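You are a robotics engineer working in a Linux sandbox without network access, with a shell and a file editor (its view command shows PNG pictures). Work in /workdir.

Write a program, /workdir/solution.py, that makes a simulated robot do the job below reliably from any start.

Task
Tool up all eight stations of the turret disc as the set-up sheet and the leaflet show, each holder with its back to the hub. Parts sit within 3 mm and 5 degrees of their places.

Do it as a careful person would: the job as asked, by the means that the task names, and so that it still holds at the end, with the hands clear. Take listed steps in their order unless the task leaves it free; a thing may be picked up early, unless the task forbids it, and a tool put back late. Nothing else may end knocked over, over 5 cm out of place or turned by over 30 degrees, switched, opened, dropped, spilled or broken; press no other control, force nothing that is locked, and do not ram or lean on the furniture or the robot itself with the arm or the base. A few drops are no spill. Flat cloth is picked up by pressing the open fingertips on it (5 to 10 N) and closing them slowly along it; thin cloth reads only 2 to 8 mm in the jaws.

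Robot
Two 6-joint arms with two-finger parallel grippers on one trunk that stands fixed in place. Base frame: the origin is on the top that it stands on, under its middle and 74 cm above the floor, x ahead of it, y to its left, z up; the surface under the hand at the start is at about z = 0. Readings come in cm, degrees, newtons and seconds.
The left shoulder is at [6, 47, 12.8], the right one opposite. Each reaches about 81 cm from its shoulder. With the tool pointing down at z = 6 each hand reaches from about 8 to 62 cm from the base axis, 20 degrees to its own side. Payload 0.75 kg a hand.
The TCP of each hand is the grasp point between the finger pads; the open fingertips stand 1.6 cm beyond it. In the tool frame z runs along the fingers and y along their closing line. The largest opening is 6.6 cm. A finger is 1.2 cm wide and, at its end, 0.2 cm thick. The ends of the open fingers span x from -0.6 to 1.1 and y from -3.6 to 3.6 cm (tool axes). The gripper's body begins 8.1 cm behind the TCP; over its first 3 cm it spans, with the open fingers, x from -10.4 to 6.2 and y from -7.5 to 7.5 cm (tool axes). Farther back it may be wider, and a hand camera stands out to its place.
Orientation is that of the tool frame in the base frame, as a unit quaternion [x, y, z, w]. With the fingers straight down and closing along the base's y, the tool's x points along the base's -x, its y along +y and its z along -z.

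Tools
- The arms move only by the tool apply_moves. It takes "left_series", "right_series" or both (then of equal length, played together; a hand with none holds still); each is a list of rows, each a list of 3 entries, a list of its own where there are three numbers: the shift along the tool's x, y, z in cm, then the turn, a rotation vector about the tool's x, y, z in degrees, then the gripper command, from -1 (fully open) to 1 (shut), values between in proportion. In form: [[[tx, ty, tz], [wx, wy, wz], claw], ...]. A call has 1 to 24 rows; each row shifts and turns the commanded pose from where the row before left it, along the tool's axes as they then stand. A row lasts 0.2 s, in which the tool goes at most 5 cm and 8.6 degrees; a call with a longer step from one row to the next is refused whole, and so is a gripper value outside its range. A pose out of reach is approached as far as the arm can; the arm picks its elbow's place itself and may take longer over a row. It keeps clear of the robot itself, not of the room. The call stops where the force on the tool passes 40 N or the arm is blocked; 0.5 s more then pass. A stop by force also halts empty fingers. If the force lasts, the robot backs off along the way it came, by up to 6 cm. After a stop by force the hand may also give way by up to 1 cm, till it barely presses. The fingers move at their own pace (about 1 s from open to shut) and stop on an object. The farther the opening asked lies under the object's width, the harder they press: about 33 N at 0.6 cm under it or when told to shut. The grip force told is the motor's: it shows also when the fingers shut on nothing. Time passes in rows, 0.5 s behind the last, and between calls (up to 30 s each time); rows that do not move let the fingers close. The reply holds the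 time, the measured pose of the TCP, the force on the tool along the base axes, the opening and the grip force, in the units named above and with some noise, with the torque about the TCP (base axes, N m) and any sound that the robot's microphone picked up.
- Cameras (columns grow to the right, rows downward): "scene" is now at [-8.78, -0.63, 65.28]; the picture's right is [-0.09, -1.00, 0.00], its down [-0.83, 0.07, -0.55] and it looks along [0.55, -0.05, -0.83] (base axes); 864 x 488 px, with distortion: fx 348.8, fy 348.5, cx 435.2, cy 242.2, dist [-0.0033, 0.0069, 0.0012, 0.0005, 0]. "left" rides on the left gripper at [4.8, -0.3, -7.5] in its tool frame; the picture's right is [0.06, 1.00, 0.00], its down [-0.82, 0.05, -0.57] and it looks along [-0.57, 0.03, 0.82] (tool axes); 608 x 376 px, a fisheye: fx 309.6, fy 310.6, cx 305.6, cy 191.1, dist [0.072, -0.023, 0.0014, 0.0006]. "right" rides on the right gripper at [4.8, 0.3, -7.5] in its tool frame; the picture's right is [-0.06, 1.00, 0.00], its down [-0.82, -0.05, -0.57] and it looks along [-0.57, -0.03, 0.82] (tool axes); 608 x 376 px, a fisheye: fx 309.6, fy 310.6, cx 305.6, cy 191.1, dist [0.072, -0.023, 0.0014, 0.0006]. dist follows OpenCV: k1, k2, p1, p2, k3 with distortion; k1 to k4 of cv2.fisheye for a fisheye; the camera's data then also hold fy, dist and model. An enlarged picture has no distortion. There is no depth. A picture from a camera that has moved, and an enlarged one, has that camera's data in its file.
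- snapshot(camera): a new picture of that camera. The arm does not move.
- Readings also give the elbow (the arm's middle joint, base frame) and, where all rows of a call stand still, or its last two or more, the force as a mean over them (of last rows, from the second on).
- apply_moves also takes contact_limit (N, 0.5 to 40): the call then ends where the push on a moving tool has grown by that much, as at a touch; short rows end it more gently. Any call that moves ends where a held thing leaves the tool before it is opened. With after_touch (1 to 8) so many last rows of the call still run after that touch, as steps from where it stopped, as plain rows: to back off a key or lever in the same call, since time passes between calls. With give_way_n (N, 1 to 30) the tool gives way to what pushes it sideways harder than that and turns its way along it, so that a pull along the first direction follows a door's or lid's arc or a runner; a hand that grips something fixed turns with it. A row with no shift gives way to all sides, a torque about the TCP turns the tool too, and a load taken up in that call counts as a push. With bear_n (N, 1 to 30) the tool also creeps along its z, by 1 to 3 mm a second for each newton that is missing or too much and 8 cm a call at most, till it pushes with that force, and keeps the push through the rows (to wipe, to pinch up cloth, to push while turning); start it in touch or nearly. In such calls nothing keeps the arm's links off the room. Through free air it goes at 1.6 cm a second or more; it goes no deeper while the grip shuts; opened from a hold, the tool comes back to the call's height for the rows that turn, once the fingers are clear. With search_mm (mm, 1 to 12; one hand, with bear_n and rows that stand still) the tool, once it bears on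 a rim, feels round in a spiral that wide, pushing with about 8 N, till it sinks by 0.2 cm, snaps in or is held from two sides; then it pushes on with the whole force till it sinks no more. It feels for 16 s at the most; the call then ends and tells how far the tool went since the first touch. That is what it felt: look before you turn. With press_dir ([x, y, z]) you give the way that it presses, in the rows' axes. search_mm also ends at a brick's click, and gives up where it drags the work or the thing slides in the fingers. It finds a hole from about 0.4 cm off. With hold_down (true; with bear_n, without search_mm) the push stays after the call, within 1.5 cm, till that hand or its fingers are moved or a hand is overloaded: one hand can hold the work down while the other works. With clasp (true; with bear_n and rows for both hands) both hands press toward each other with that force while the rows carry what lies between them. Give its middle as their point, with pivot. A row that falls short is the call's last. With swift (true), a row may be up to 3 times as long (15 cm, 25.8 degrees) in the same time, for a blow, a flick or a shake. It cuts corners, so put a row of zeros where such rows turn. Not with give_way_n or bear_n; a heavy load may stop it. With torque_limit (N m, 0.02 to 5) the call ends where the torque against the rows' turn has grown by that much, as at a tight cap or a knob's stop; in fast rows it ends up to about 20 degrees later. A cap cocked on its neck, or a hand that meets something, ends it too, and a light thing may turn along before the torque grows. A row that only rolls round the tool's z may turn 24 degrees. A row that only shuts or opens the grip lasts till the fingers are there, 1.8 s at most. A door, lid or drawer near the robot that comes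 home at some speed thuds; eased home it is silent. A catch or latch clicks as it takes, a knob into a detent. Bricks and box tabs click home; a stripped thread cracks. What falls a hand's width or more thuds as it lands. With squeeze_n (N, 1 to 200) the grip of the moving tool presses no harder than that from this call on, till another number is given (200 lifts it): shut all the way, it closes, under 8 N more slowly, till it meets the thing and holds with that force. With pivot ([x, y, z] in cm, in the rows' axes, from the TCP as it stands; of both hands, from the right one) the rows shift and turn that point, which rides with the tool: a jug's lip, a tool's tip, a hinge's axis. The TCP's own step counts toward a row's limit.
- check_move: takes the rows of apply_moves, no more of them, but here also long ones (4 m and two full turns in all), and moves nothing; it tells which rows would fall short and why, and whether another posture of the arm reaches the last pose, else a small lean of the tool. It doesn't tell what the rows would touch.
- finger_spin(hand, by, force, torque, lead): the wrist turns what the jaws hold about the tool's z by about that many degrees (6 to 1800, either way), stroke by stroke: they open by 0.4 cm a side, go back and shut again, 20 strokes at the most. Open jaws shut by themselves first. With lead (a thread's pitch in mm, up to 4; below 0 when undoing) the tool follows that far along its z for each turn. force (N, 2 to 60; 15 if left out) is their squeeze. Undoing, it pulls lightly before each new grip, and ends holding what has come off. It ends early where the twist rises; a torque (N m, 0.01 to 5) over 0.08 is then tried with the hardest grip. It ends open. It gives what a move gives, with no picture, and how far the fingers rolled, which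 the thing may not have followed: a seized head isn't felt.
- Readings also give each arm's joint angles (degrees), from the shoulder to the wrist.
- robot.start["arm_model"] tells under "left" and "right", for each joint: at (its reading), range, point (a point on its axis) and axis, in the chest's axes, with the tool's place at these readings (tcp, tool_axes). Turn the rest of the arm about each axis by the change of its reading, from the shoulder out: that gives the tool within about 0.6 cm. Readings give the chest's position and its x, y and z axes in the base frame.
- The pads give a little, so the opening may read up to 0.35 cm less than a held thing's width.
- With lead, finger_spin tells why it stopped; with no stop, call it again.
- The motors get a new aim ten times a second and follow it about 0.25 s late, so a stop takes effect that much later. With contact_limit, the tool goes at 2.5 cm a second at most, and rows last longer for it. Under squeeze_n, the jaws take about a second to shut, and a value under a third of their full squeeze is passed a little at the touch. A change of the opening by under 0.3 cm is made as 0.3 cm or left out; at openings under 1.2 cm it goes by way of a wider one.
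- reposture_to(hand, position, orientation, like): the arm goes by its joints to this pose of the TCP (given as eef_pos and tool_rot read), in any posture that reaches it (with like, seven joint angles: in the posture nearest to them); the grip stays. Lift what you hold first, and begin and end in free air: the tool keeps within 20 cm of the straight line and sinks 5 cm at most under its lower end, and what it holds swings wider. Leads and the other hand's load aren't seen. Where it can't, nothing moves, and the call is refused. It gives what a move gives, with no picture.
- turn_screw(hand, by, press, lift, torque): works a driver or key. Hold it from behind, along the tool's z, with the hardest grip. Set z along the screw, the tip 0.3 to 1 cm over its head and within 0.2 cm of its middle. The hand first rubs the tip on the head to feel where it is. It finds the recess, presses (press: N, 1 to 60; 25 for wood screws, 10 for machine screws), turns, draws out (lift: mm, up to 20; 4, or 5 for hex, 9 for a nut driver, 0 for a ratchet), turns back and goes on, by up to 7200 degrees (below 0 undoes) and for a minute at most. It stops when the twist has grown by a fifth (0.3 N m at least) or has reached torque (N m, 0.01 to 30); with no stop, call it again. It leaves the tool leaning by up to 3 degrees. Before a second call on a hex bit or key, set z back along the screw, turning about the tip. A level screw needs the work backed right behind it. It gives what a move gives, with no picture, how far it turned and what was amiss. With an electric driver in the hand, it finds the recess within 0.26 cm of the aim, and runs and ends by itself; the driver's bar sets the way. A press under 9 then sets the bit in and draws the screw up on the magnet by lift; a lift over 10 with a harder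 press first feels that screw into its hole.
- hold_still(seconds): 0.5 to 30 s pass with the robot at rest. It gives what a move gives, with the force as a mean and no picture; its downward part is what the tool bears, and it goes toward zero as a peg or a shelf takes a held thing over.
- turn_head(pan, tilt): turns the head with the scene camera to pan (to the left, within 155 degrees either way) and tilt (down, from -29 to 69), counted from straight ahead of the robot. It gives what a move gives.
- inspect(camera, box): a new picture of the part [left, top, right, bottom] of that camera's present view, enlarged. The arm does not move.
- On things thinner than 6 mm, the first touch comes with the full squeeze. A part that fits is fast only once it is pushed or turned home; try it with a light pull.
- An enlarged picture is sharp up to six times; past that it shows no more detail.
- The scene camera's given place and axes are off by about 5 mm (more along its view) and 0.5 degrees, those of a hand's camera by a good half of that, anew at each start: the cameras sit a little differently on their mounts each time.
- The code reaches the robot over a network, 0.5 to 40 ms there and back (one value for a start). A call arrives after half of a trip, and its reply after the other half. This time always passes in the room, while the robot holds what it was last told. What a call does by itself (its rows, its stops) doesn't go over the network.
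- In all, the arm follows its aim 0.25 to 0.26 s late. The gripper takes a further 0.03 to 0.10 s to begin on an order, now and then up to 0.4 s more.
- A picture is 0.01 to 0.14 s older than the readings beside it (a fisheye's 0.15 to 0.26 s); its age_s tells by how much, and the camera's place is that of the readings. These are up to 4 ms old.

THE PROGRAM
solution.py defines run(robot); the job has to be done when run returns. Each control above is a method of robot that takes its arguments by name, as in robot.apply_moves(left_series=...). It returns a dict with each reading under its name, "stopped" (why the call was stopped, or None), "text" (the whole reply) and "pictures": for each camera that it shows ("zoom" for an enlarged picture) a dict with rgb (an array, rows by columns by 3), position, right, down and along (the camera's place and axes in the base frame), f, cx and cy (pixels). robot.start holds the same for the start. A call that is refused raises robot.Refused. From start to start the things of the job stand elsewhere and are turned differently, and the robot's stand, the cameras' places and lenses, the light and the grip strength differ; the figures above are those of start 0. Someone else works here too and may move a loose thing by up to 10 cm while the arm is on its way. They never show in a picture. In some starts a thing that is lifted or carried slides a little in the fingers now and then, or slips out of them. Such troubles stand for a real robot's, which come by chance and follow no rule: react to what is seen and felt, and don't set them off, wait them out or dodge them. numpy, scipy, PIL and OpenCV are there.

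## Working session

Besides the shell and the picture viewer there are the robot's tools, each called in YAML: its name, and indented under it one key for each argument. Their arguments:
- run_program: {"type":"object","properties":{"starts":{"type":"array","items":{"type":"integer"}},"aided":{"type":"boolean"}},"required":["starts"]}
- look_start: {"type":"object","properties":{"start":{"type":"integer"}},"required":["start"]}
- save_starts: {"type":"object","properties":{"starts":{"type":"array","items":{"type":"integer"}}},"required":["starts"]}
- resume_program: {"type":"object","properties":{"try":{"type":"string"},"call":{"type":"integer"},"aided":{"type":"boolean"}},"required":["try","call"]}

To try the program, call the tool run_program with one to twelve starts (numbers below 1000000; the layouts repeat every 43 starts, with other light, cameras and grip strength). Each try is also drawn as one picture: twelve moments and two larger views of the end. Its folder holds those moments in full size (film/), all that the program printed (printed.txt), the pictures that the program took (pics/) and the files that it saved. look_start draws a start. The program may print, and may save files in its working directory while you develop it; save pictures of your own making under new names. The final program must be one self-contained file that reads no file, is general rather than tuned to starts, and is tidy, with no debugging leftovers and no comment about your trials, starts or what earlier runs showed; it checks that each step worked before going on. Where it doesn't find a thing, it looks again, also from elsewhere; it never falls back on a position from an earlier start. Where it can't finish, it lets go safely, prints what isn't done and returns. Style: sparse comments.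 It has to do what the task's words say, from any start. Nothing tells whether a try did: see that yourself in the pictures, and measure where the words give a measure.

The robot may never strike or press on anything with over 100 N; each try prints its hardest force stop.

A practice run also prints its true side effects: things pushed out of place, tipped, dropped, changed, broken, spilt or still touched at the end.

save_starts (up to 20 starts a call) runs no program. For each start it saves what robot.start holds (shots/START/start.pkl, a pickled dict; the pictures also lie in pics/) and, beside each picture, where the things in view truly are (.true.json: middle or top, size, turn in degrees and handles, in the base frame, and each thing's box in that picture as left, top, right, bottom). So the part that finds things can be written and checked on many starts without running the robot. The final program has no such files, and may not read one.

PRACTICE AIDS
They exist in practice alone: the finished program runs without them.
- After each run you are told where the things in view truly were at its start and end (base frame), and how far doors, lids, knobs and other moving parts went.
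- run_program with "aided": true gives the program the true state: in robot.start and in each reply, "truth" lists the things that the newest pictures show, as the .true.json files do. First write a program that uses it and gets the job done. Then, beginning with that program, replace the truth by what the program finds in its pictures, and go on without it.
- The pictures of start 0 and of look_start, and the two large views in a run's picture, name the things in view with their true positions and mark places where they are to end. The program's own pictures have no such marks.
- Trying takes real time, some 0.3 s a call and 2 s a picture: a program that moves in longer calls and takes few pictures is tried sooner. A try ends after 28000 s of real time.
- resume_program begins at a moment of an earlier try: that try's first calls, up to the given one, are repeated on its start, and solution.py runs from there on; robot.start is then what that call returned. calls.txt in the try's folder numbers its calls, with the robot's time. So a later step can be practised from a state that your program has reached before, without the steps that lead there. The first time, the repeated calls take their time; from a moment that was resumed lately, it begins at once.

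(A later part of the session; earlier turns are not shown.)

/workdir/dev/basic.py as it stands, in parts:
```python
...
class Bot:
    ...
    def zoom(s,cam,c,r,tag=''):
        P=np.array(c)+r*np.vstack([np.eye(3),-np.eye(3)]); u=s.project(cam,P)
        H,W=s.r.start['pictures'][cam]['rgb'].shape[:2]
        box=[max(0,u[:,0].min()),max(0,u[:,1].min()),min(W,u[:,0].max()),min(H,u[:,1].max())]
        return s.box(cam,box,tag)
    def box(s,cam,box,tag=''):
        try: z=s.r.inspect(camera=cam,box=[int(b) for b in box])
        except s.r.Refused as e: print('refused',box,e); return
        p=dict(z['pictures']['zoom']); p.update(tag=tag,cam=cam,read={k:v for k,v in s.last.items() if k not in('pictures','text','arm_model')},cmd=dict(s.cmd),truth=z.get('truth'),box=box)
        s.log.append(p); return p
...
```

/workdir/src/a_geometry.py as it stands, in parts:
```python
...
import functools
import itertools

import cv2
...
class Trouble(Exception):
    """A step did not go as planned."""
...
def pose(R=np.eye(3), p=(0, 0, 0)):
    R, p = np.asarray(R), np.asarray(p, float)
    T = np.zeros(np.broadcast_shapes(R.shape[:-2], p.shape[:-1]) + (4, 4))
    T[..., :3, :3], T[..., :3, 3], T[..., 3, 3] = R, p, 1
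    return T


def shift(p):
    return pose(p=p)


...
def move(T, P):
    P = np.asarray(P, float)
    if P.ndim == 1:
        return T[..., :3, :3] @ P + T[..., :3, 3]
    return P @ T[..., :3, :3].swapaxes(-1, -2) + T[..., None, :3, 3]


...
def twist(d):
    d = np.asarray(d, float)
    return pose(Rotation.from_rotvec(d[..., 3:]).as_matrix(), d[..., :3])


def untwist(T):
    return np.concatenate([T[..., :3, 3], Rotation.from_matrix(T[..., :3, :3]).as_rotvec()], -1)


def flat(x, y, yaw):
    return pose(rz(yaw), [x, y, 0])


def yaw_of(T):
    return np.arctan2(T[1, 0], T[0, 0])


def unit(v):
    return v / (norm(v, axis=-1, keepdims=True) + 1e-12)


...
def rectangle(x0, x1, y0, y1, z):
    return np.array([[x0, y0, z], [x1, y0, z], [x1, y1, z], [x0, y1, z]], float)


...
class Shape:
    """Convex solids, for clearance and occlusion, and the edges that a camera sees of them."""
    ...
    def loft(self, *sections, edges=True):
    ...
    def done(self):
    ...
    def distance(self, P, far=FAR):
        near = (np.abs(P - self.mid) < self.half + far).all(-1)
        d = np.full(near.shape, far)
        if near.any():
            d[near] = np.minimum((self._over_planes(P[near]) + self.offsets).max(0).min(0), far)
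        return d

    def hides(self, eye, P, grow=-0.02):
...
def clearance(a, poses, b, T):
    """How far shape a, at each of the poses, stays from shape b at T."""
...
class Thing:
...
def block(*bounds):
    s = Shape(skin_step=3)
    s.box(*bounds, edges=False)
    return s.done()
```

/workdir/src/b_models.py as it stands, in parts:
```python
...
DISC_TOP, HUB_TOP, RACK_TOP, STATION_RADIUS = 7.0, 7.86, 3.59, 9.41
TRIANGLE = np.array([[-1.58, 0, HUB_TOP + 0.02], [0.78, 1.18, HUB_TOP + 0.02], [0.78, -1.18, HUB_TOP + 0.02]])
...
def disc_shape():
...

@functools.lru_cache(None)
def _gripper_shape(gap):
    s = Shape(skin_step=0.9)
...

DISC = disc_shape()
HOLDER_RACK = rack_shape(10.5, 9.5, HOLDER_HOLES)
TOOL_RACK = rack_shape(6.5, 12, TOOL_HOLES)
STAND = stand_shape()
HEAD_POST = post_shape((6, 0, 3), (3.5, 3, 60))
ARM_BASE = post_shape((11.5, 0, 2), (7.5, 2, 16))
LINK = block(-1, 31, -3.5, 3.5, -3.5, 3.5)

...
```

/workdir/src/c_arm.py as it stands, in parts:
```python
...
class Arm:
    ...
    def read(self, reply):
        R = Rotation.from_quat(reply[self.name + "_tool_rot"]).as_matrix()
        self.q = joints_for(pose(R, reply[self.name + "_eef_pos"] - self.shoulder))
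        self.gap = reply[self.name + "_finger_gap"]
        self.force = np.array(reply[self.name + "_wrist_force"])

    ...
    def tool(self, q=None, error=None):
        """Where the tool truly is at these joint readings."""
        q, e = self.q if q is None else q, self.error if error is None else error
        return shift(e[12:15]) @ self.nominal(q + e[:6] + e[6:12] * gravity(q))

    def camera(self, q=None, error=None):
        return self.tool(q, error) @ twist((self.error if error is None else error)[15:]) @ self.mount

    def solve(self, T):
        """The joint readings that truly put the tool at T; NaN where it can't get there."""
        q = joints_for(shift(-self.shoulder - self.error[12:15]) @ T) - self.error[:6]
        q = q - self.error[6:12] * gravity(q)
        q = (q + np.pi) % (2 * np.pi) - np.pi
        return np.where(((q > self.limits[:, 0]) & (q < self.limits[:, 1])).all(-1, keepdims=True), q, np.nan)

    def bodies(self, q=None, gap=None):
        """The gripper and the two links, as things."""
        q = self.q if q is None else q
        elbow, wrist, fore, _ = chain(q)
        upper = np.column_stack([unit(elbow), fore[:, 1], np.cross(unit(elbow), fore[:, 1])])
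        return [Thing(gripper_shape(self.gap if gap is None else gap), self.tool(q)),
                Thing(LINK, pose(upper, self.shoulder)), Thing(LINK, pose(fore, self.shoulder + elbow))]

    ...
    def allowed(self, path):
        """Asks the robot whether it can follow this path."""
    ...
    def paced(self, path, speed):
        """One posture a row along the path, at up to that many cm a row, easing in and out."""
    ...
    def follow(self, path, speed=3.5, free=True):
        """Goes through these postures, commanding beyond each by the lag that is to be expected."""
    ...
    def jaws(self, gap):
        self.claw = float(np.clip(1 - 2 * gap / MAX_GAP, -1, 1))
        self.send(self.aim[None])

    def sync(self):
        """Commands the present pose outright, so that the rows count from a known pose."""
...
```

```bash
cd /workdir/src; cat > d_vision.py <<'E'


# ---------------------------------------------------------------- pictures

class View:
    """A hand camera's undistorted picture, with the place it was taken from."""

    def __init__(self, picture, arm, q):
        self.rgb, self.f, self.centre = picture["rgb"], picture["f"], np.array([picture["cx"], picture["cy"]])
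        self.size = np.array(self.rgb.shape[1::-1])
        self.arm, self.q, self.gap, self.others = arm, q, arm.gap, []
        self.place()
        dbg.view(self, picture)

    def place(self):
        self.T = self.arm.camera(self.q)
        self.own = self.arm.bodies(self.q, self.gap)
        self.own[0] = Thing(fingers_shape(round(self.gap * 10) / 10), self.own[0].T)

    @functools.cached_property
    def log(self):
        return cv2.GaussianBlur(4000 * np.log(self.rgb + np.float32(25)), (0, 0), 0.8).astype(np.uint16)

    @functools.cached_property
    def edge_maps(self):
        """For eight directions, at half size: how surely an edge across that direction lies nearby."""
        small = cv2.resize(self.log.astype(np.float32) / 100, None, fx=0.5, fy=0.5, interpolation=cv2.INTER_AREA)
        gx, gy = cv2.Sobel(small, -1, 1, 0) / 8, cv2.Sobel(small, -1, 0, 1) / 8
        xx, xy, yy = (gx * gx).mean(2), (gx * gy).mean(2), (gy * gy).mean(2)
        size, angle = np.sqrt(xx + yy), np.arctan2(2 * xy, xx - yy)
        strength = size ** 2 / (size ** 2 + 1.5 ** 2)
        maps = [strength * np.cos(angle - k * np.pi / 4).clip(0) ** 2 for k in range(8)]
        return np.array([255 * cv2.GaussianBlur(cv2.dilate(m, np.ones((3, 3))), (0, 0), 1) for m in maps], np.uint8)

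    def pixels(self, P):
        return P[..., :2] / np.maximum(P[..., 2:], 0.5) * self.f + self.centre

    def project(self, P):
        return self.pixels(move(inv(self.T), P))

    def visible(self, P, things=()):
        u, eye = self.project(P), self.T[:3, 3]
        seen = ((u > 3) & (u < self.size - 4)).all(1)
        if not seen.any():
            return seen
        mid = P[seen].mean(0)
        ray, spread = mid - eye, norm(P[seen] - mid, axis=1).max()
        for thing, grow in [(t, 0.2) for t in self.own + self.others] + [(t, -0.02) for t in things]:
            c = move(thing.T, thing.shape.mid) - eye
            if norm(c - np.clip(c @ ray / (ray @ ray), 0, 1) * ray) < thing.shape.radius + spread + 0.3:
                back = inv(thing.T)
                seen[seen] = ~thing.shape.hides(move(back, eye), move(back, P[seen]), grow)
        return seen

    def edges(self, shape, T, things=()):
        """The shape's visible edge points, their pixels and their normals in the picture."""
        eye = move(inv(T), self.T[:3, 3])
        rows = shape.edges(eye)
        rows = rows[~shape.hides(eye, rows[:, 6:])]
        rows = rows[self.visible(move(T, rows[:, :3]), things)]
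        u = self.project(move(T, rows[:, :3]))
        t = unit(self.project(move(T, rows[:, :3] + 0.01 * rows[:, 3:6])) - u)
        return rows[:, :3], u, np.c_[-t[:, 1], t[:, 0]]

    def colours(self, P):
        u = self.project(P).round().astype(int).clip(0, self.size - 1)
        return self.log[u[..., 1], u[..., 0]] / 4000

    def scan(self, shape, T, offsets, things=(), most=160):
        """The summed edge evidence for the shape at T and each offset, and the number of points behind it."""
        P, _, n = self.edges(shape, T, things)
        count = len(P)
        if count < 8:
            return np.zeros(len(offsets)), 0
        keep = np.linspace(0, count - 1, min(count, most)).astype(int)
        maps, back = self.edge_maps, inv(self.T)
        layer = np.round(np.arctan2(n[keep, 1], n[keep, 0]) * 8 / np.pi).astype(int) % 8
        P = move(back @ T, P[keep]).T.astype(np.float32)[:, None]
        x, y, z = P + (back[:3, :3] @ offsets.T).astype(np.float32)[..., None]
        scale = np.float32(self.f / 2) / np.maximum(z, 0.5)
        col = (x * scale + np.float32(self.centre[0] / 2 + 0.25)).astype(np.int32).clip(0, maps.shape[2] - 1)
        row = (y * scale + np.float32(self.centre[1] / 2 + 0.25)).astype(np.int32).clip(0, maps.shape[1] - 1)
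        return maps[layer, row, col].mean(1) * count / 255, count

    def probe(self, u, n, reach):
        """The offset of the likeliest edge along each normal, and its weight."""
        steps = np.arange(-reach - 2, reach + 3)
        t = np.c_[n[:, 1], -n[:, 0]]
        profile = 0
        for k in (-1.5, 0, 1.5):
            at = ((u + k * t)[:, None] + n[:, None] * steps[:, None]).astype(np.float32)
            profile = profile + cv2.remap(self.log, at, None, cv2.INTER_LINEAR, borderMode=cv2.BORDER_REPLICATE) / 300
        slope = norm(profile[:, 2:] - profile[:, :-2], axis=2) / 2
        a, b, c = slope[:, :-2], slope[:, 1:-1], slope[:, 2:]
        weight = np.where((b > a) & (b >= c) & (b > 1), b / (b + 3), 0)
        best = np.arange(len(u)), (weight * np.exp(-0.5 * (steps[2:-2] / (0.6 * reach)) ** 2)).argmax(1)
        between = 0.5 * (a - c)[best] / np.minimum((a - 2 * b + c)[best], -1e-6)
        return steps[2:-2][best[1]] + between * (weight[best] > 0), weight[best]


class Fit:
    """A shape's pose refined on the edges in the views.

    It starts from T, which is trusted to within the spread: three shifts and three turns in the frame.
    """

    def __init__(self, views, shape, T, spread, things=(), frame=None, reaches=(12, 8, 5, 3)):
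        frame = shift(move(T, shape.mid)) if frame is None else frame
        base, prior, d = inv(frame) @ T, np.diag(1 / np.square(spread)), np.zeros(6)
        self.T, self.score, self.count, self.information = T, 0.0, 0, 0 * prior
        for reach in reaches:
            found = []
            for view in views:
                P, u, n = view.edges(shape, frame @ twist(d) @ base, things)
                if len(P) >= 8:
                    offset, weight = view.probe(u, n, reach)
                    found.append((view, move(base, P), n, (u * n).sum(1) + offset, weight))
            if not found:
                return
            for step in range(3):
                scale, terms, D = max(0.7, reach / (2.5 + step)), [], twist(d)
                for view, P, n, goal, weight in found:
                    A, P = inv(view.T) @ frame, P @ D[:3, :3].T
                    C = move(A, P + d[:3])
                    slope = np.c_[n, -(n * C[:, :2]).sum(1) / C[:, 2]] / C[:, 2:] * view.f @ A[:3, :3]
                    terms.append(np.c_[slope, np.cross(P, slope), goal - (view.pixels(C) * n).sum(1), weight])
                terms = np.vstack(terms)
                J, miss, weight = terms[:, :6], terms[:, 6], terms[:, 7]
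                w = 0.25 * weight / (1 + (miss / scale) ** 2) ** 2 / max(1, scale) ** 2
                self.information = J.T @ (J * w[:, None])
                d = d + np.linalg.solve(self.information + prior, J.T @ (w * miss) - prior @ d)
        self.T, self.count = frame @ twist(d) @ base, len(miss)
        self.score = float((weight * np.exp(-0.5 * (miss / 1.2) ** 2)).mean())


def grid(span_x, span_y, step):
    x, y = (step * np.arange(-round(span / step), round(span / step) + 1) for span in (span_x, span_y))
    return np.array([[a, b, 0] for a in x for b in y])


def search(views, shape, poses, offsets, things=(), chance=0.3):
    """Each pose at its best offset, the best first, with its evidence beyond what chance would give."""
    found = []
    for T in poses:
        total = np.zeros(len(offsets))
        for view in views:
            evidence, count = view.scan(shape, T, offsets, things)
            total += evidence - chance * count
        found.append((total.max() * shape.step, shift(offsets[total.argmax()]) @ T))
    return sorted(found, key=lambda item: -item[0])
E
python3 - <<'E'
p='/workdir/src/b_models.py'; s=open(p).read()
a=s.index('@functools.lru_cache(None)\ndef _gripper_shape'); b=s.index('DISC = disc_shape()')
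s=s[:a]+'''def add_fingers(s, gap):
    sections = [(1.6, -0.58, 0.58, 0.22), (-1, -1.4, 1.4, 1.3), (-3.2, -2.1, 2.2, 2.2), (-5.3, -2.7, 3, 2.6),
                (-8.1, -2.3, 2.3, 2.9)]
    for side in (1, -1):
        s.loft(*(rectangle(x0, x1, side * gap / 2, side * (gap / 2 + t), z) for z, x0, x1, t in sections), edges=False)
    return s


@functools.lru_cache(None)
def fingers_shape(gap):
    return add_fingers(Shape(skin_step=3), gap).done()


@functools.lru_cache(None)
def _gripper_shape(gap):
    s = add_fingers(Shape(skin_step=0.9), gap)
    s.skin_step = 1.6
    for bounds in ((-3.3, 3.3, -7.6, 7.6, -11.3, -8), (2.5, 6.3, -1.3, 1.3, -9.6, -7.2),
                   (-10.5, -2, -2.5, 2.5, -15, -9.5), (-3.3, 3.3, -3.3, 3.3, -22, -11.3)):
        s.box(*bounds, edges=False)
    return s.done()


def gripper_shape(gap):
    return _gripper_shape(round(gap * 5) / 5)


'''+s[b:]
open(p,'w').write(s)
E
cat > e_cell.py <<'E'


# ---------------------------------------------------------------- the cell: moving about and finding the fixtures

LOOK_ABOVE_CENTRE = rad(22)
ROOM = 2.0  # kept on the way between places


class Cell:
    def __init__(self, robot):
        self.robot, self.rng = robot, np.random.default_rng(0)
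        self.arms = [Arm(robot, "left"), Arm(robot, "right")]
        self.fixed = {"post": Thing(HEAD_POST, pose())}
        self.fixed.update({arm.name: Thing(ARM_BASE, flat(*arm.shoulder[:2], 0)) for arm in self.arms})
        self.unknown = [Thing(block(12, 56, -62, 62, 0, 14), pose()), Thing(block(-2, 12, -35, 35, 0, 9), pose())]
        self.unknown += [Thing(STAND, flat(55, y, 0)) for y in (-42, 0, 42)]
        self.parts, self.sightings = [], []

    def other(self, arm):
        return self.arms[arm is self.arms[0]]

    def scene(self, but=()):
        """All that is known to stand on the table."""
        return list(self.fixed.values()) + [p for p in self.parts if p not in but and p.T is not None and not p.arm]

    def obstacles(self, arm, but=(), alone=False):
        things = [thing for thing in self.scene(but) if thing is not self.fixed[arm.name]] + self.unknown
        things.append(Thing(BASE_PLATE, self.fixed[arm.name].T))
        other = self.other(arm)
        if not alone:
            things += other.bodies()
            if other.load and other.load not in but:
                things.append(Thing(other.load.shape, other.tool() @ inv(other.grip)))
        return things

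    # ------------------------------------------------------------ moving

    def route(self, arm, start, goal, things, gap, load):
        """Postures that lead from start to goal through free room, or None."""
        ends = np.array([start, goal])
        end_room, end_place = arm.clearance(ends, things, gap, load), arm.tool(ends)[:, :3, 3]

        def free(a, b):
            T = arm.tool(np.linspace(a, b, 5))
            sweep = norm(np.diff(move(T, [[0, 0, 4], [-10, 0, -12], [0, 7, -9]]), axis=0), axis=2).max(1).sum()
            q = np.linspace(a, b, int(sweep / 1.5) + 2)
            for some in (q[2::5], q):
                if len(some):
                    away = norm(arm.tool(some)[:, None, :3, 3] - end_place, axis=2)
                    needed = (np.minimum(0.8 * end_room, end_room - 0.1) + 0.2 * away).min(1).clip(None, ROOM)
                    if (arm.clearance(some, things, gap, load) < needed).any():
                        return False
            return True

        def ways_out(q):
            yield q
            T = arm.tool(q)
            inward = unit((arm.shoulder - T[:3, 3]) * [1, 1, 0])
            for step in (3 * Z, 7 * Z, -6 * T[:3, 2], 7 * Z + 5 * inward, 13 * Z, 12 * Z + 10 * inward,
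                         8 * Z - 8 * inward, 20 * Z + 8 * inward):
                via = arm.solve(shift(step) @ T)
                if not np.isnan(via[0]) and np.abs(via - q).max() < 1.2 and free(q, via):
                    yield via

        def length(path):
            return (np.abs(np.diff(path, axis=0)) * [3, 3, 2, 1, 1, 0.7]).max(1).sum()

        if free(start, goal):
            return [goal]
        outs, ins = list(ways_out(start)), list(ways_out(goal))
        for a, b in sorted(itertools.product(outs, ins), key=lambda via: length([start, *via, goal]))[1:30]:
            if free(a, b):
                return [a, b, goal]
        for attempt in range(60):
            via = (start + goal) / 2 + self.rng.normal(size=6) * [0.4, 0.3, 0.3, 0.5, 0.4, 0.8] - [0, 0.4, 0, 0, 0, 0]
            via = via.clip(*arm.limits.T)
            a, b = outs[self.rng.integers(len(outs))], ins[self.rng.integers(len(ins))]
            if arm.clearance(via[None], things, gap, load)[0] > ROOM and free(a, via) and free(via, b):
                return [a, via, b, goal]
        return None

    def travel(self, arm, goal, but=()):
        load = arm.load and (arm.load.shape, arm.grip)
        path = self.route(arm, arm.q, goal, self.obstacles(arm, but), arm.gap, load)
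        if path is None or not arm.allowed(path):
            dbg("   no way", arm.name, path is None, deg(arm.q).round(), deg(goal).round())
            return False
        arm.follow(path, 3.0 if load else 4.0)
        return True

    def park(self, arm):
        for waist in (10, -10, 30):
            if self.travel(arm, rad([waist * arm.side, -38, 105, 0, 75, 0])):
                return

    def viewpoints(self, arm, targets, distance, tilt=(0, 40), heading=(-180, 180), count=600):
        """Random postures that look at the targets, with the directions in which they look."""
        targets = np.atleast_2d(targets)[self.rng.integers(len(np.atleast_2d(targets)), size=count)]
        draw = [rad(self.rng.uniform(*limits, count)) for limits in (heading, tilt, (-180, 180))]
        R = rz(draw[0]) @ ry(np.pi - draw[1]) @ rz(draw[2])
        eye = targets - R[:, :, 2] * self.rng.uniform(*distance, (count, 1))
        q = arm.solve(pose(R @ rx(-LOOK_ABOVE_CENTRE), eye) @ inv(arm.mount))
        ok = ~np.isnan(q[:, 0])
        return q[ok], eye[ok], targets[ok]

    def go_and_look(self, arm, options, cost, radius, but=()):
        """Goes to the cheapest viewpoint that is free and has the target in sight."""
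        q, eyes, targets = options
        cost = cost + 0.25 * (np.abs(q - arm.q) * [2, 2, 1.5, 1, 1, 1]).max(1)
        things, load = self.obstacles(arm), arm.load and (arm.load.shape, arm.grip)
        tries = 0
        for i in np.argsort(cost)[:120]:
            if arm.clearance(q[i:i + 1], things, arm.gap, load)[0] < ROOM + 0.3:
                continue
            if any(t.shape.hides(move(inv(t.T), eyes[i]), move(inv(t.T), targets[i:i + 1]))[0]
                   for t in self.scene(but) + self.other(arm).bodies()):
                continue
            if self.travel(arm, q[i]):
                return self.look(arm, targets[i], radius)
            tries += 1
            if tries == 6:
                break
        raise Trouble(f"the {arm.name} arm finds no place to look from")

    def look(self, arm, target, radius):
        view = arm.look(target, radius)
        view.others = self.other(arm).bodies()
        return view

    # ------------------------------------------------------------ calibrating on the disc and the racks

    def sight(self, view, name, span=0.0, turns=(0,), heights=(0,)):
        """Looks for a fixture near where it is expected, and notes where the camera sees it."""
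        thing = self.fixed[name]
        things = self.scene() if self.parts else []
        things = [t for t in things if t is not thing]
        starts = [thing.T]
        if span:
            poses = [shift(z * Z) @ thing.T @ pose(rz(rad(a))) for a in turns for z in heights]
            starts = [T for _, T in search([view], thing.shape, poses, grid(span, span, 0.5), things)[:4]]
        spread = [2, 2, 2, 0.15, 0.15, 0.15] if span else [0.4, 0.4, 0.4, 0.02, 0.02, 0.02]
        reaches = (20, 14, 9, 5, 3, 3) if span else (9, 6, 4, 3)
        fit = max((Fit([view], thing.shape, T, spread, things, view.T, reaches) for T in starts), key=lambda f: f.score)
        dbg("  sight", name, round(fit.score, 2), fit.count, untwist(inv(thing.T) @ fit.T).round(3))
        if fit.score < 0.3 or fit.count < 70:
            return None
        doubt = 4 * np.linalg.inv(fit.information + np.eye(6)) + np.diag(np.square([0.07] * 3 + [0.002] * 3))
        self.sightings.append((view.arm, view.q, name, inv(view.T) @ fit.T, np.linalg.cholesky(np.linalg.inv(doubt)).T))
        return fit.T

    def calibrate(self):
        """Fits both arms' errors and the fixtures' places to all sightings."""
        names = sorted({s[2] for s in self.sightings})
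        groups = [[np.array(column) for column in zip(*((q, names.index(name), seen, root)
                                                        for a, q, name, seen, root in self.sightings if a is arm))]
                  for arm in self.arms]

        def places(x):
            x = x[42:].reshape(-1, 3)
            return pose(rz(x[:, 2]), x * [1, 1, 0])

        def misses(x):
            out = [x[:42] / np.tile(Arm.ERROR_SPREAD, 2)]
            for arm, error, group in zip(self.arms, (x[:21], x[21:42]), groups):
                if group:
                    q, which, seen, root = group
                    d = untwist(inv(arm.camera(q, error)) @ places(x)[which] @ inv(seen))
                    r = (root @ d[..., None])[..., 0]
                    out.append((r / (1 + (r * r).sum(1, keepdims=True) / 20) ** 0.25).ravel())
            return np.concatenate(out)

        x = np.concatenate([arm.error for arm in self.arms]
                           + [[*self.fixed[n].T[:2, 3], yaw_of(self.fixed[n].T)] for n in names])
        x = least_squares(misses, x, method="lm", max_nfev=700).x
        self.arms[0].error, self.arms[1].error = x[:21], x[21:42]
        for name, T in zip(names, places(x)):
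            self.fixed[name].T = T
        dbg("  cal rms", np.sqrt(np.mean(misses(x)[42:] ** 2)).round(2), x[42:].round(2))

    def face_station_one(self, view):
        """Turns the disc's frame so that its -x lies where the red triangle points."""
        disc = self.fixed["disc"]
        P = grid(1.8, 1.8, 0.1) + HUB_TOP * Z
        sides = np.roll(TRIANGLE, 1, 0) - TRIANGLE
        inside = (np.cross(sides[:, None], P - TRIANGLE[:, None])[..., 2] > 0).all(0)
        match = []
        for k in range(8):
            c = view.colours(move(disc.T @ pose(rz(k * np.pi / 4)), P))
            match.append(np.corrcoef(c[:, 0] - c[:, 2], inside)[0, 1])
        dbg("  triangle", np.round(match, 2))
        if not max(match) > 0.8:
            return False
        turned = pose(rz(np.argmax(match) * np.pi / 4))
        disc.T = disc.T @ turned
        self.sightings = [(a, q, n, seen @ turned if n == "disc" else seen, root) for a, q, n, seen, root in self.sightings]
        return True

    def study_disc(self, arm):
        """Looks at the disc from postures as unlike as can be, which brings out the arm's errors."""
        seen = []
        for _ in range(12):
            first = "disc" not in self.fixed
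            target = np.array([34.0, 0, 9]) if first else move(self.fixed["disc"].T, 9 * Z)
            options = self.viewpoints(arm, target, (30, 38) if not seen else (23, 33), (0, 30 if not seen else 45))
            if seen:
                cost = -np.min([norm((options[0] - q) * [2, 2, 1.5, 1.3, 1.3, 0.7], axis=1) for q in seen], 0)
            else:
                cost = 2 * norm(unit(options[1] - target)[:, :2], axis=1)
            view = self.go_and_look(arm, options, cost, 30 if not seen else 18)
            if first:
                self.fixed["disc"] = Thing(DISC, shift(target * [1, 1, 0]))
            if seen:
                T = self.sight(view, "disc", 6 if len(seen) < 3 else 3, range(-10, 11, 5), (-1.2, 0, 1.2))
            else:
                T = self.sight(view, "disc", 18 if first else 9, range(-20, 21, 5), (-3, -1.5, 0, 1.5, 3))
            if T is None:
                if first:
                    del self.fixed["disc"]
                continue
            if first:
                self.fixed["disc"].T = flat(*T[:2, 3], yaw_of(T))
            seen.append(view.q)
            self.calibrate()
            view.place()
            if len(seen) >= 5 and (arm is self.arms[1] or self.face_station_one(view)):
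                return
        raise Trouble("the disc was not found")

    def find_rack(self, arm, name, shape, beside):
        guess = flat(*(self.fixed["disc"].T[:2, 3] + beside), 0)
        for attempt in range(4):
            target = move(guess, 9 * Z)
            options = self.viewpoints(arm, target, (24, 32), (0, 30))
            view = self.go_and_look(arm, options, self.rng.uniform(0, 0.3, len(options[0])), 20 + 3 * attempt)
            self.fixed[name] = Thing(shape, guess)
            T = self.sight(view, name, 6 + 4 * attempt, range(-10 - 10 * attempt, 11 + 10 * attempt, 5))
            if T is not None:
                self.fixed[name].T = flat(*T[:2, 3], yaw_of(T))
                self.calibrate()
                return view
            del self.fixed[name]
        raise Trouble(f"the {name} was not found")

    def look_at_stand(self, arm):
        options = self.viewpoints(arm, [50, 27 * arm.side, 15], (36, 44), (50, 70), (-25, 25))
        return self.go_and_look(arm, options, np.zeros(len(options[0])), 42)

    def table_spots(self):
        """Points a little above the table and the fixtures, where a part may lie."""
        P = grid(27, 60, 3) + [29, 0, 2]
        for name, top in (("disc", HUB_TOP), ("holder rack", RACK_TOP), ("tool rack", RACK_TOP)):
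            if name in self.fixed:
                thing = self.fixed[name]
                P[thing.shape.distance(move(inv(thing.T), P * [1, 1, 0] + 3.2 * Z)) < 0, 2] = top + 2
        for thing in self.fixed.values():
            P = P[thing.shape.distance(move(inv(thing.T), P)) > 0.8]
        return P

    def survey(self, arm, spots, views, most=9):
        """Adds views until each of the spots has been seen well twice."""
        def well(eyes):
            rays = spots - eyes[:, None]
            return (norm(rays, axis=2) < 44) & (unit(rays)[..., 2] < -0.55)

        def seen_in(view):
            return well(view.T[None, :3, 3])[0] & view.visible(spots, self.scene())

        times = sum((seen_in(view) * 1 for view in views), np.zeros(len(spots)))
        for _ in range(most):
            want = np.choose(times.clip(0, 2).astype(int), [3, 1, 0])
            if not want.any():
                break
            q, eyes, targets = options = self.viewpoints(arm, spots[want > 0], (27, 36), (0, 42), count=1200)
            ahead = (unit(spots - eyes[:, None]) * unit(targets - eyes)[:, None]).sum(2) > np.cos(rad(27))
            gain = (ahead & well(eyes)) @ want
            if not len(gain) or gain.max() < 5:
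                break
            view = self.go_and_look(arm, options, -2 * gain / gain.max(), 22)
            views.append(view)
            times += seen_in(view)
            dbg("  survey", arm.name, gain.max(), np.bincount(times.clip(0, 2).astype(int)))
            for name in ("disc", "holder rack", "tool rack"):
                if name in self.fixed and view.visible(move(self.fixed[name].T, [[0, 0, 8]]))[0]:
                    self.sight(view, name, 1.5)

    def set_up(self):
        """Calibrates both arms and takes pictures of the whole table."""
        for arm in self.arms:
            arm.sync()
            arm.jaws(1.0)
        self.park(self.arms[1])
        views, stand_views = [], []
        for arm, rack in zip(self.arms, (("holder rack", HOLDER_RACK, (-2, 29)), ("tool rack", TOOL_RACK, (-3, -31)))):
            self.study_disc(arm)
            views.append(self.find_rack(arm, *rack))
            stand_views.append(self.look_at_stand(arm))
            spots = self.table_spots()
            self.survey(arm, spots[spots[:, 1] * arm.side >= 0], views)
            self.calibrate()
            self.park(arm)
        for view in views + stand_views:
            view.place()
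        return views, stand_views
E
sed -i 's/^LINK = block/BASE_PLATE = post_shape((11.5, 0, 2))\nLINK = block/' b_models.py
cat > z_run.py <<'E'


def run(robot):
    cv2.setNumThreads(1)
    cell = Cell(robot)
    views, stand_views = cell.set_up()
    dbg.dump("setup", cell, views, stand_views)
E
cat > ../dev/dbg.py <<'E'
"""Development logging; stripped from the final program."""
import pickle, time, os, copy, glob
import numpy as np
np.set_printoptions(precision=2, suppress=True, linewidth=200)
class Dbg:
    def __init__(s): s.f=None; s.rec=[]; s.robot=None; s.n=0; s.t=0; s.quiet=True; s.truth=None
    def open(s,robot):
        s.f=open('log.txt','w'); s.robot=robot; s.quiet=False; s.w0=time.time()
    def __call__(s,*a):
        if s.f: print(f'[{s.t:4.0f} c{s.n} p{s.pics}]',*a,file=s.f,flush=True)
        elif not s.quiet: print(*a)
    pics=0
    def data(s,*a):
        if s.f: s.rec.append(copy.deepcopy(a))
    def view(s,v,picture):
        v.index=s.pics; v.truth=s.truth
    def dump(s,name,*obj):
        if not s.f: return
        class P(pickle.Pickler):
            def persistent_id(self,o):
                if o is s.robot: return 'robot'
                if isinstance(o,np.ndarray) and o.ndim==3 and o.size>200000: return 'big'
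                return None
        with open(name+'.pkl','wb') as f: P(f).dump(obj)
    def close(s):
        import resource
        pickle.dump(s.rec,open('rec.pkl','wb')); u=resource.getrusage(0)
        s('end: wall',round(time.time()-s.w0),'cpu',round(u.ru_utime+u.ru_stime),'MB',u.ru_maxrss//1024)
dbg=Dbg()
class Spy:
    def __init__(s,r): s._r=r; s.start=r.start; s.Refused=r.Refused
    def __getattr__(s,name):
        if name[0]=='_': raise AttributeError(name)
        def call(**kw):
            r=getattr(s._r,name)(**kw); dbg.n+=1; dbg.t=r.get('time_s',dbg.t)
            if r['pictures']: dbg.pics+=1; dbg.truth=r.get('truth')
            return r
        return call
def load(run,name):
    import cv2, sol
    class U(pickle.Unpickler):
        def persistent_load(self,i): return None
    obj=U(open(f'{run}/{name}.pkl','rb')).load(); files=sorted(glob.glob(f'{run}/pics/*zoom.png'))
    def fix(o):
        if isinstance(o,sol.View):
            o.rgb=cv2.imread(files[o.index-1])[:,:,::-1].copy()
            for k in [k for k,v in o.__dict__.items() if v is None and k!='truth']: del o.__dict__[k]
        elif isinstance(o,(list,tuple)):
            for x in o: fix(x)
    fix(obj); return obj
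E
cat > ../build.py <<'E'
import glob,re,sys
src=''.join(open(f).read() for f in sorted(glob.glob('/workdir/src/*.py')))
if 'final' in sys.argv:
    out=[l for l in src.split('\n') if not re.match(r'\s*dbg[.(]',l)]
    open('/workdir/solution.py','w').write('\n'.join(out)); compile('\n'.join(out),'solution','exec')
else:
    open('/workdir/dev/sol.py','w').write(src.replace('import itertools\n','import itertools; from dbg import dbg\n',1))
    if 'lib' not in sys.argv: open('/workdir/solution.py','w').write('''import os,sys,shutil; os.environ['OPENBLAS_NUM_THREADS']='1'; sys.path.insert(0,'/workdir/dev')
import sol
from dbg import dbg,Spy
def run(robot):
    shutil.copy(sol.__file__,'sol_used.py'); robot=Spy(robot); dbg.open(robot)
    try: sol.run(robot)
    finally: dbg.close()
''')
E
cd /workdir; python3 build.py; cd dev; python3 - <<'E'
import time,pickle; t=time.time()
from sol import *
print(time.time()-t)
class R: start=pickle.load(open('../shots/1/start.pkl','rb'))
c=Cell(R)
for a in c.arms:
    print(deg(a.q), a.tool()[:3,3], R.start[a.name+'_eef_pos'], deg(a.solve(a.tool())-a.q), untwist(a.mount))
    g=rad([10*a.side,-38,105,0,75,0]); t=time.time(); print(a.tool(g)[:3,3], a.clearance(np.array([a.q,g]),c.obstacles(a),1), c.route(a,a.q,g,c.obstacles(a),1,None), time.time()-t)
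    o=c.viewpoints(a,[34,0,9],(30,38),(0,30)); t=time.time(); r=a.clearance(o[0],c.obstacles(a),1); print(len(o[0]),(r>2.3).sum(),time.time()-t, len(a.paced([a.q,g],4)))
    print(move(inv(a.camera(o[0][0])),o[2][0]))
print(len(gripper_shape(1).skin),gripper_shape(1).normals.shape,len(DISC.skin),len(DISC.marks))
E
```

```text
0.5329365730285645
[-51.64  15.13  66.99  -0.11  98.84 -51.31] [32.62 13.29 24.32] [32.62, 13.29, 24.32] [ 0.  0. -0. -0.  0. -0.] [ 4.86 -0.38 -7.46 -0.49 -0.46  1.46]
[31.73 51.54 36.06] [3. 3.] [array([ 0.17, -0.66,  1.83,  0.  ,  1.31,  0.  ])] 0.01039743423461914
65 64 0.004202842712402344 14
[ -0.   -12.91  31.96]
[51.45 14.26 68.22  0.25 98.31 51.14] [ 32.49 -13.61  24.34] [32.49, -13.61, 24.34] [-0.  0.  0.  0.  0. -0.] [ 4.85  0.28 -7.5  -0.47 -0.5   1.57]
[ 31.73 -51.54  36.06] [3. 3.] [array([-0.17, -0.66,  1.83,  0.  ,  1.31,  0.  ])] 0.0055217742919921875
73 71 0.005548000335693359 13
[ -0.   -13.42  33.22]
390 (15, 6, 3) 648 976
```

run_program:
  starts: [0,1,2,10,16,19]
  aided: true

```text
start 0: the program ran to its end; ended at 144 s after 113 calls; force stops 0; side effects: none; picture: runs/013_start0/film.png
truly, at the start (base frame, cm): black turning holder middle [7.6, 22.1, 1.8], turned -159.0 degrees; black turning holder middle [30.0, 18.0, 3.6], turned -90.0 degrees; black turning holder middle [45.4, 26.8, 1.3], turned -84.0 degrees; silver boring holder middle [8.1, 33.1, 3.3], turned -87.0 degrees; silver boring holder middle [30.0, 29.1, 3.9], turned -90.0 degrees; silver boring holder middle [37.0, 29.1, 3.9], turned -90.0 degrees; red station stopper middle [28.9, -56.4, 2.4], turned 138.0 degrees; red station stopper middle [39.8, -35.0, 2.4], turned 64.0 degrees; brass sleeve middle [4.5, -19.8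, 1.9], turned -5.0 degrees; brass sleeve middle [14.0, -26.9, 1.9], turned 56.0 degrees; gold spot drill middle [25.5, -39.0, 4.3], turned -90.0 degrees; long reamer middle [32.5, -39.0, 6.2], turned -90.0 degrees; thick black drill middle [32.5, -45.0, 5.7], turned -90.0 degrees; leaflet middle [61.4, 25.2, 13.3], turned -93.0 degrees; set-up sheet middle [57.6, -27.5, 13.3], turned -96.0 degrees
truly, at the end (base frame, cm): black turning holder middle [7.6, 22.1, 1.8], turned -159.0 degrees; black turning holder middle [30.0, 18.0, 3.6], turned -90.0 degrees; black turning holder middle [45.4, 26.8, 1.3], turned -84.0 degrees; silver boring holder middle [8.1, 33.1, 3.3], turned -87.0 degrees; silver boring holder middle [30.0, 29.1, 3.9], turned -90.0 degrees; silver boring holder middle [37.0, 29.1, 3.9], turned -90.0 degrees; red station stopper middle [28.9, -56.4, 2.4], turned 138.0 degrees; red station stopper middle [39.8, -35.0, 2.4], turned 64.0 degrees; brass sleeve middle [4.5, -19.8, 1.9], turned -5.0 degrees; brass sleeve middle [14.0, -26.9, 1.9], turned 56.0 degrees; gold spot drill middle [25.5, -39.0, 4.3], turned -90.0 degrees; long reamer middle [32.5, -39.0, 6.2], turned -90.0 degrees; thick black drill middle [32.5, -45.0, 5.7], turned -90.0 degrees; set-up sheet middle [57.6, -27.5, 13.3], turned -96.0 degrees

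start 1: the program ran to its end; ended at 153 s after 113 calls; force stops 0; side effects: none; picture: runs/013_start1/film.png
truly, at the start (base frame, cm): black turning holder middle [19.0, 33.5, 1.8], turned -25.0 degrees; black turning holder middle [35.0, 23.0, 3.6], turned -90.0 degrees; black turning holder middle [51.1, 38.1, 1.8], turned 158.0 degrees; silver boring holder middle [28.0, 34.1, 3.9], turned -90.0 degrees; silver boring holder middle [35.0, 34.1, 3.9], turned -90.0 degrees; silver boring holder middle [42.0, 34.1, 3.9], turned -90.0 degrees; red station stopper middle [23.0, -18.0, 2.4], turned 113.0 degrees; red station stopper middle [39.0, -17.3, 2.4], turned -29.0 degrees; brass sleeve middle [47.1, -30.5, 1.9], turned 132.0 degrees; brass sleeve middle [30.5, -15.0, 1.9], turned -41.0 degrees; gold spot drill middle [30.5, -34.0, 4.3], turned -90.0 degrees; long reamer middle [37.5, -34.0, 6.2], turned -90.0 degrees; thick black drill middle [37.5, -40.0, 5.7], turned -90.0 degrees; set-up sheet middle [61.4, -24.3, 13.3], turned -92.0 degrees; leaflet middle [66.3, 26.1, 13.3], turned -89.0 degrees
truly, at the end (base frame, cm): black turning holder middle [19.0, 33.5, 1.8], turned -25.0 degrees; black turning holder middle [35.0, 23.0, 3.6], turned -90.0 degrees; black turning holder middle [51.1, 38.1, 1.8], turned 158.0 degrees; silver boring holder middle [28.0, 34.1, 3.9], turned -90.0 degrees; silver boring holder middle [35.0, 34.1, 3.9], turned -90.0 degrees; silver boring holder middle [42.0, 34.1, 3.9], turned -90.0 degrees; red station stopper middle [23.0, -18.0, 2.4], turned 113.0 degrees; red station stopper middle [39.0, -17.3, 2.4], turned -29.0 degrees; brass sleeve middle [47.1, -30.5, 1.9], turned 132.0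 degrees; brass sleeve middle [30.5, -15.0, 1.9], turned -41.0 degrees; gold spot drill middle [30.5, -34.0, 4.3], turned -90.0 degrees; long reamer middle [37.5, -34.0, 6.2], turned -90.0 degrees; thick black drill middle [37.5, -40.0, 5.7], turned -90.0 degrees

start 2: the program ran to its end; ended at 144 s after 110 calls; force stops 0; side effects: none; picture: runs/013_start2/film.png
truly, at the start (base frame, cm): black turning holder middle [6.1, 11.0, 1.8], turned -122.0 degrees; black turning holder middle [30.0, 28.0, 3.6], turned -90.0 degrees; black turning holder middle [30.1, 53.5, 1.3], turned 142.0 degrees; silver boring holder middle [4.1, 19.1, 3.3], turned 32.0 degrees; silver boring holder middle [30.0, 39.1, 3.9], turned -90.0 degrees; silver boring holder middle [37.0, 39.1, 3.9], turned -90.0 degrees; red station stopper middle [19.6, -14.0, 1.5], turned 83.0 degrees; red station stopper middle [40.2, -10.1, 2.4], turned 55.0 degrees; brass sleeve middle [14.5, 1.1, 1.9], turned -122.0 degrees; brass sleeve middle [43.9, -26.4, 1.9], turned -174.0 degrees; gold spot drill middle [25.5, -29.0, 4.3], turned -90.0 degrees; long reamer middle [32.5, -29.0, 6.2], turned -90.0 degrees; thick black drill middle [32.5, -35.0, 5.7], turned -90.0 degrees; set-up sheet middle [58.3, -16.8, 13.3], turned -90.0 degrees
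truly, at the end (base frame, cm): black turning holder middle [6.1, 11.0, 1.8], turned -122.0 degrees; black turning holder middle [30.0, 28.0, 3.6], turned -90.0 degrees; black turning holder middle [30.1, 53.5, 1.3], turned 142.0 degrees; silver boring holder middle [4.1, 19.1, 3.3], turned 32.0 degrees; silver boring holder middle [30.0, 39.1, 3.9], turned -90.0 degrees; silver boring holder middle [37.0, 39.1, 3.9], turned -90.0 degrees; red station stopper middle [19.6, -14.0, 1.5], turned 83.0 degrees; red station stopper middle [40.2, -10.1, 2.4], turned 55.0 degrees; brass sleeve middle [14.5, 1.1, 1.9], turned -122.0 degrees; brass sleeve middle [43.9, -26.4, 1.9], turned -174.0 degrees; gold spot drill middle [25.5, -29.0, 4.3], turned -90.0 degrees; long reamer middle [32.5, -29.0, 6.2], turned -90.0 degrees; thick black drill middle [32.5, -35.0, 5.7], turned -90.0 degrees; leaflet middle [55.1, 38.5, 13.3], turned -87.0 degrees

start 10: the program ran to its end; ended at 147 s after 111 calls; force stops 0; side effects: none; picture: runs/013_start10/film.png
truly, at the start (base frame, cm): black turning holder middle [19.4, 28.8, 1.8], turned -140.0 degrees; black turning holder middle [35.0, 23.0, 3.6], turned -90.0 degrees; black turning holder middle [51.7, 29.0, 1.8], turned 104.0 degrees; silver boring holder middle [17.8, 36.4, 2.2], turned 48.0 degrees; silver boring holder middle [35.0, 34.1, 3.9], turned -90.0 degrees; silver boring holder middle [50.7, 13.9, 3.3], turned 68.0 degrees; red station stopper middle [21.0, -15.2, 2.4], turned 61.0 degrees; red station stopper middle [19.6, -9.2, 2.4], turned -154.0 degrees; brass sleeve middle [18.3, 6.5, 1.9], turned 100.0 degrees; brass sleeve middle [23.2, -37.5, 1.9], turned -78.0 degrees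; gold spot drill middle [30.5, -34.0, 4.3], turned -90.0 degrees; long reamer middle [37.5, -34.0, 6.2], turned -90.0 degrees; thick black drill middle [37.5, -40.0, 5.7], turned -90.0 degrees; set-up sheet middle [64.4, -22.9, 13.3], turned -91.0 degrees; leaflet middle [66.6, 23.3, 13.3], turned -90.0 degrees
truly, at the end (base frame, cm): black turning holder middle [19.4, 28.8, 1.8], turned -140.0 degrees; black turning holder middle [35.0, 23.0, 3.6], turned -90.0 degrees; black turning holder middle [51.7, 29.0, 1.8], turned 104.0 degrees; silver boring holder middle [17.8, 36.4, 2.2], turned 48.0 degrees; silver boring holder middle [35.0, 34.1, 3.9], turned -90.0 degrees; silver boring holder middle [50.7, 13.9, 3.3], turned 68.0 degrees; red station stopper middle [21.0, -15.2, 2.4], turned 61.0 degrees; red station stopper middle [19.6, -9.2, 2.4], turned -154.0 degrees; brass sleeve middle [18.3, 6.5, 1.9], turned 100.0 degrees; brass sleeve middle [23.2, -37.5, 1.9], turned -78.0 degrees; gold spot drill middle [30.5, -34.0, 4.3], turned -90.0 degrees; long reamer middle [37.5, -34.0, 6.2], turned -90.0 degrees; thick black drill middle [37.5, -40.0, 5.7], turned -90.0 degrees

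start 16: the program crashed; ended at 138 s after 104 calls; force stops 0; side effects: none; picture: runs/013_start16/film.png
truly, at the start (base frame, cm): black turning holder middle [21.8, 22.0, 3.4], turned 14.0 degrees; black turning holder middle [27.7, 58.3, 1.8], turned -165.0 degrees; black turning holder middle [42.3, 25.3, 1.8], turned -143.0 degrees; silver boring holder middle [3.4, 28.0, 3.3], turned -108.0 degrees; silver boring holder middle [30.0, 44.1, 3.9], turned -90.0 degrees; silver boring holder middle [46.8, 36.6, 3.3], turned 55.0 degrees; red station stopper middle [40.4, -35.7, 2.4], turned 154.0 degrees; red station stopper middle [39.6, -23.9, 2.4], turned -96.0 degrees; brass sleeve middle [13.0, -7.7, 1.9], turned -176.0 degrees; brass sleeve middle [40.8, -12.3, 1.9], turned 9.0 degrees; gold spot drill middle [25.5, -24.0, 4.3], turned -90.0 degrees; long reamer middle [32.5, -24.0, 6.2], turned -90.0 degrees; thick black drill middle [32.5, -30.0, 5.7], turned -90.0 degrees; set-up sheet middle [58.9, -12.3, 13.3], turned -87.0 degrees; leaflet middle [62.1, 33.0, 13.3], turned -90.0 degrees
truly, at the end (base frame, cm): black turning holder middle [21.8, 22.0, 3.4], turned 14.0 degrees; black turning holder middle [27.7, 58.3, 1.8], turned -165.0 degrees; black turning holder middle [42.3, 25.3, 1.8], turned -143.0 degrees; silver boring holder middle [3.4, 28.0, 3.3], turned -108.0 degrees; silver boring holder middle [30.0, 44.1, 3.9], turned -90.0 degrees; silver boring holder middle [46.8, 36.6, 3.3], turned 55.0 degrees; red station stopper middle [40.4, -35.7, 2.4], turned 154.0 degrees; red station stopper middle [39.6, -23.9, 2.4], turned -96.0 degrees; brass sleeve middle [13.0, -7.7, 1.9], turned -176.0 degrees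; brass sleeve middle [40.8, -12.3, 1.9], turned 9.0 degrees; gold spot drill middle [25.5, -24.0, 4.3], turned -90.0 degrees; long reamer middle [32.5, -24.0, 6.2], turned -90.0 degrees; thick black drill middle [32.5, -30.0, 5.7], turned -90.0 degrees; masking tape middle [63.0, -46.0, 1.3], turned -90.0 degrees; leaflet middle [62.1, 33.0, 13.3], turned -90.0 degrees
Traceback (most recent call last):
  File "solution.py", line 6, in run
    try: sol.run(robot)
         ~~~~~~~^^^^^^^
  File "/workdir/dev/sol.py", line 1054, in run
    views, stand_views = cell.set_up()
                         ~~~~~~~~~~~^^
  File "/workdir/dev/sol.py", line 1043, in set_up
    self.survey(arm, spots[spots[:, 1] * arm.side >= 0], views)
    ~~~~~~~~~~~^^^^^^^^^^^^^^^^^^^^^^^^^^^^^^^^^^^^^^^^^^^^^^^^
  File "/workdir/dev/sol.py", line 1023, in survey
    view = self.go_and_look(arm, options, -2 * gain / gain.max(), 22)
  File "/workdir/dev/sol.py", line 863, in go_and_look
    if self.travel(arm, q[i]):
       ~~~~~~~~~~~^^^^^^^^^^^
  File "/workdir/dev/sol.py", line 833, in travel
    arm.follow(path, 3.0 if load else 4.0)
    ~~~~~~~~~~^^^^^^^^^^^^^^^^^^^^^^^^^^^^
  File "/workdir/dev/sol.py", line 546, in follow
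    self.send(np.array(aims[1:] + aims[-1:]))
    ~~~~~~~~~^^^^^^^^^^^^^^^^^^^^^^^^^^^^^^^^
  File "/workdir/dev/sol.py", line 530, in send
    raise Trouble(f"the {self.name} arm stopped: {reply['stopped'] or reply[short[0]]}")
sol.Trouble: the right arm stopped: stopped in row 13 (right hand): the arm was blocked; the commanded pose is now the measured one

start 19: the program ran to its end; ended at 153 s after 112 calls; force stops 0; side effects: none; picture: runs/013_start19/film.png
truly, at the start (base frame, cm): black turning holder middle [13.1, 13.8, 1.8], turned 77.0 degrees; black turning holder middle [30.0, 33.0, 3.6], turned -90.0 degrees; black turning holder middle [47.1, 41.6, 3.8], turned -150.0 degrees; silver boring holder middle [5.7, 33.1, 3.3], turned 1.0 degrees; silver boring holder middle [30.0, 44.1, 3.9], turned -90.0 degrees; silver boring holder middle [44.3, 34.5, 3.3], turned 158.0 degrees; red station stopper middle [17.2, -13.8, 2.4], turned 120.0 degrees; red station stopper middle [21.0, -29.7, 2.4], turned -131.0 degrees; brass sleeve middle [8.1, -0.2, 1.9], turned 148.0 degrees; brass sleeve middle [42.9, -22.8, 1.9], turned 67.0 degrees; gold spot drill middle [25.5, -24.0, 4.3], turned -90.0 degrees; long reamer middle [32.5, -24.0, 6.2], turned -90.0 degrees; thick black drill middle [32.5, -30.0, 5.7], turned -90.0 degrees; set-up sheet middle [62.0, -14.0, 13.3], turned -90.0 degrees
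truly, at the end (base frame, cm): black turning holder middle [13.1, 13.8, 1.8], turned 77.0 degrees; black turning holder middle [30.0, 33.0, 3.6], turned -90.0 degrees; black turning holder middle [47.1, 41.6, 3.8], turned -150.0 degrees; silver boring holder middle [5.7, 33.1, 3.3], turned 1.0 degrees; silver boring holder middle [30.0, 44.1, 3.9], turned -90.0 degrees; silver boring holder middle [44.3, 34.5, 3.3], turned 158.0 degrees; red station stopper middle [17.2, -13.8, 2.4], turned 120.0 degrees; red station stopper middle [21.0, -29.7, 2.4], turned -131.0 degrees; brass sleeve middle [8.1, -0.2, 1.9], turned 148.0 degrees; brass sleeve middle [42.9, -22.8, 1.9], turned 67.0 degrees; gold spot drill middle [25.5, -24.0, 4.3], turned -90.0 degrees; long reamer middle [32.5, -24.0, 6.2], turned -90.0 degrees; thick black drill middle [32.5, -30.0, 5.7], turned -90.0 degrees; leaflet middle [61.0, 33.1, 13.3], turned -86.0 degrees
```

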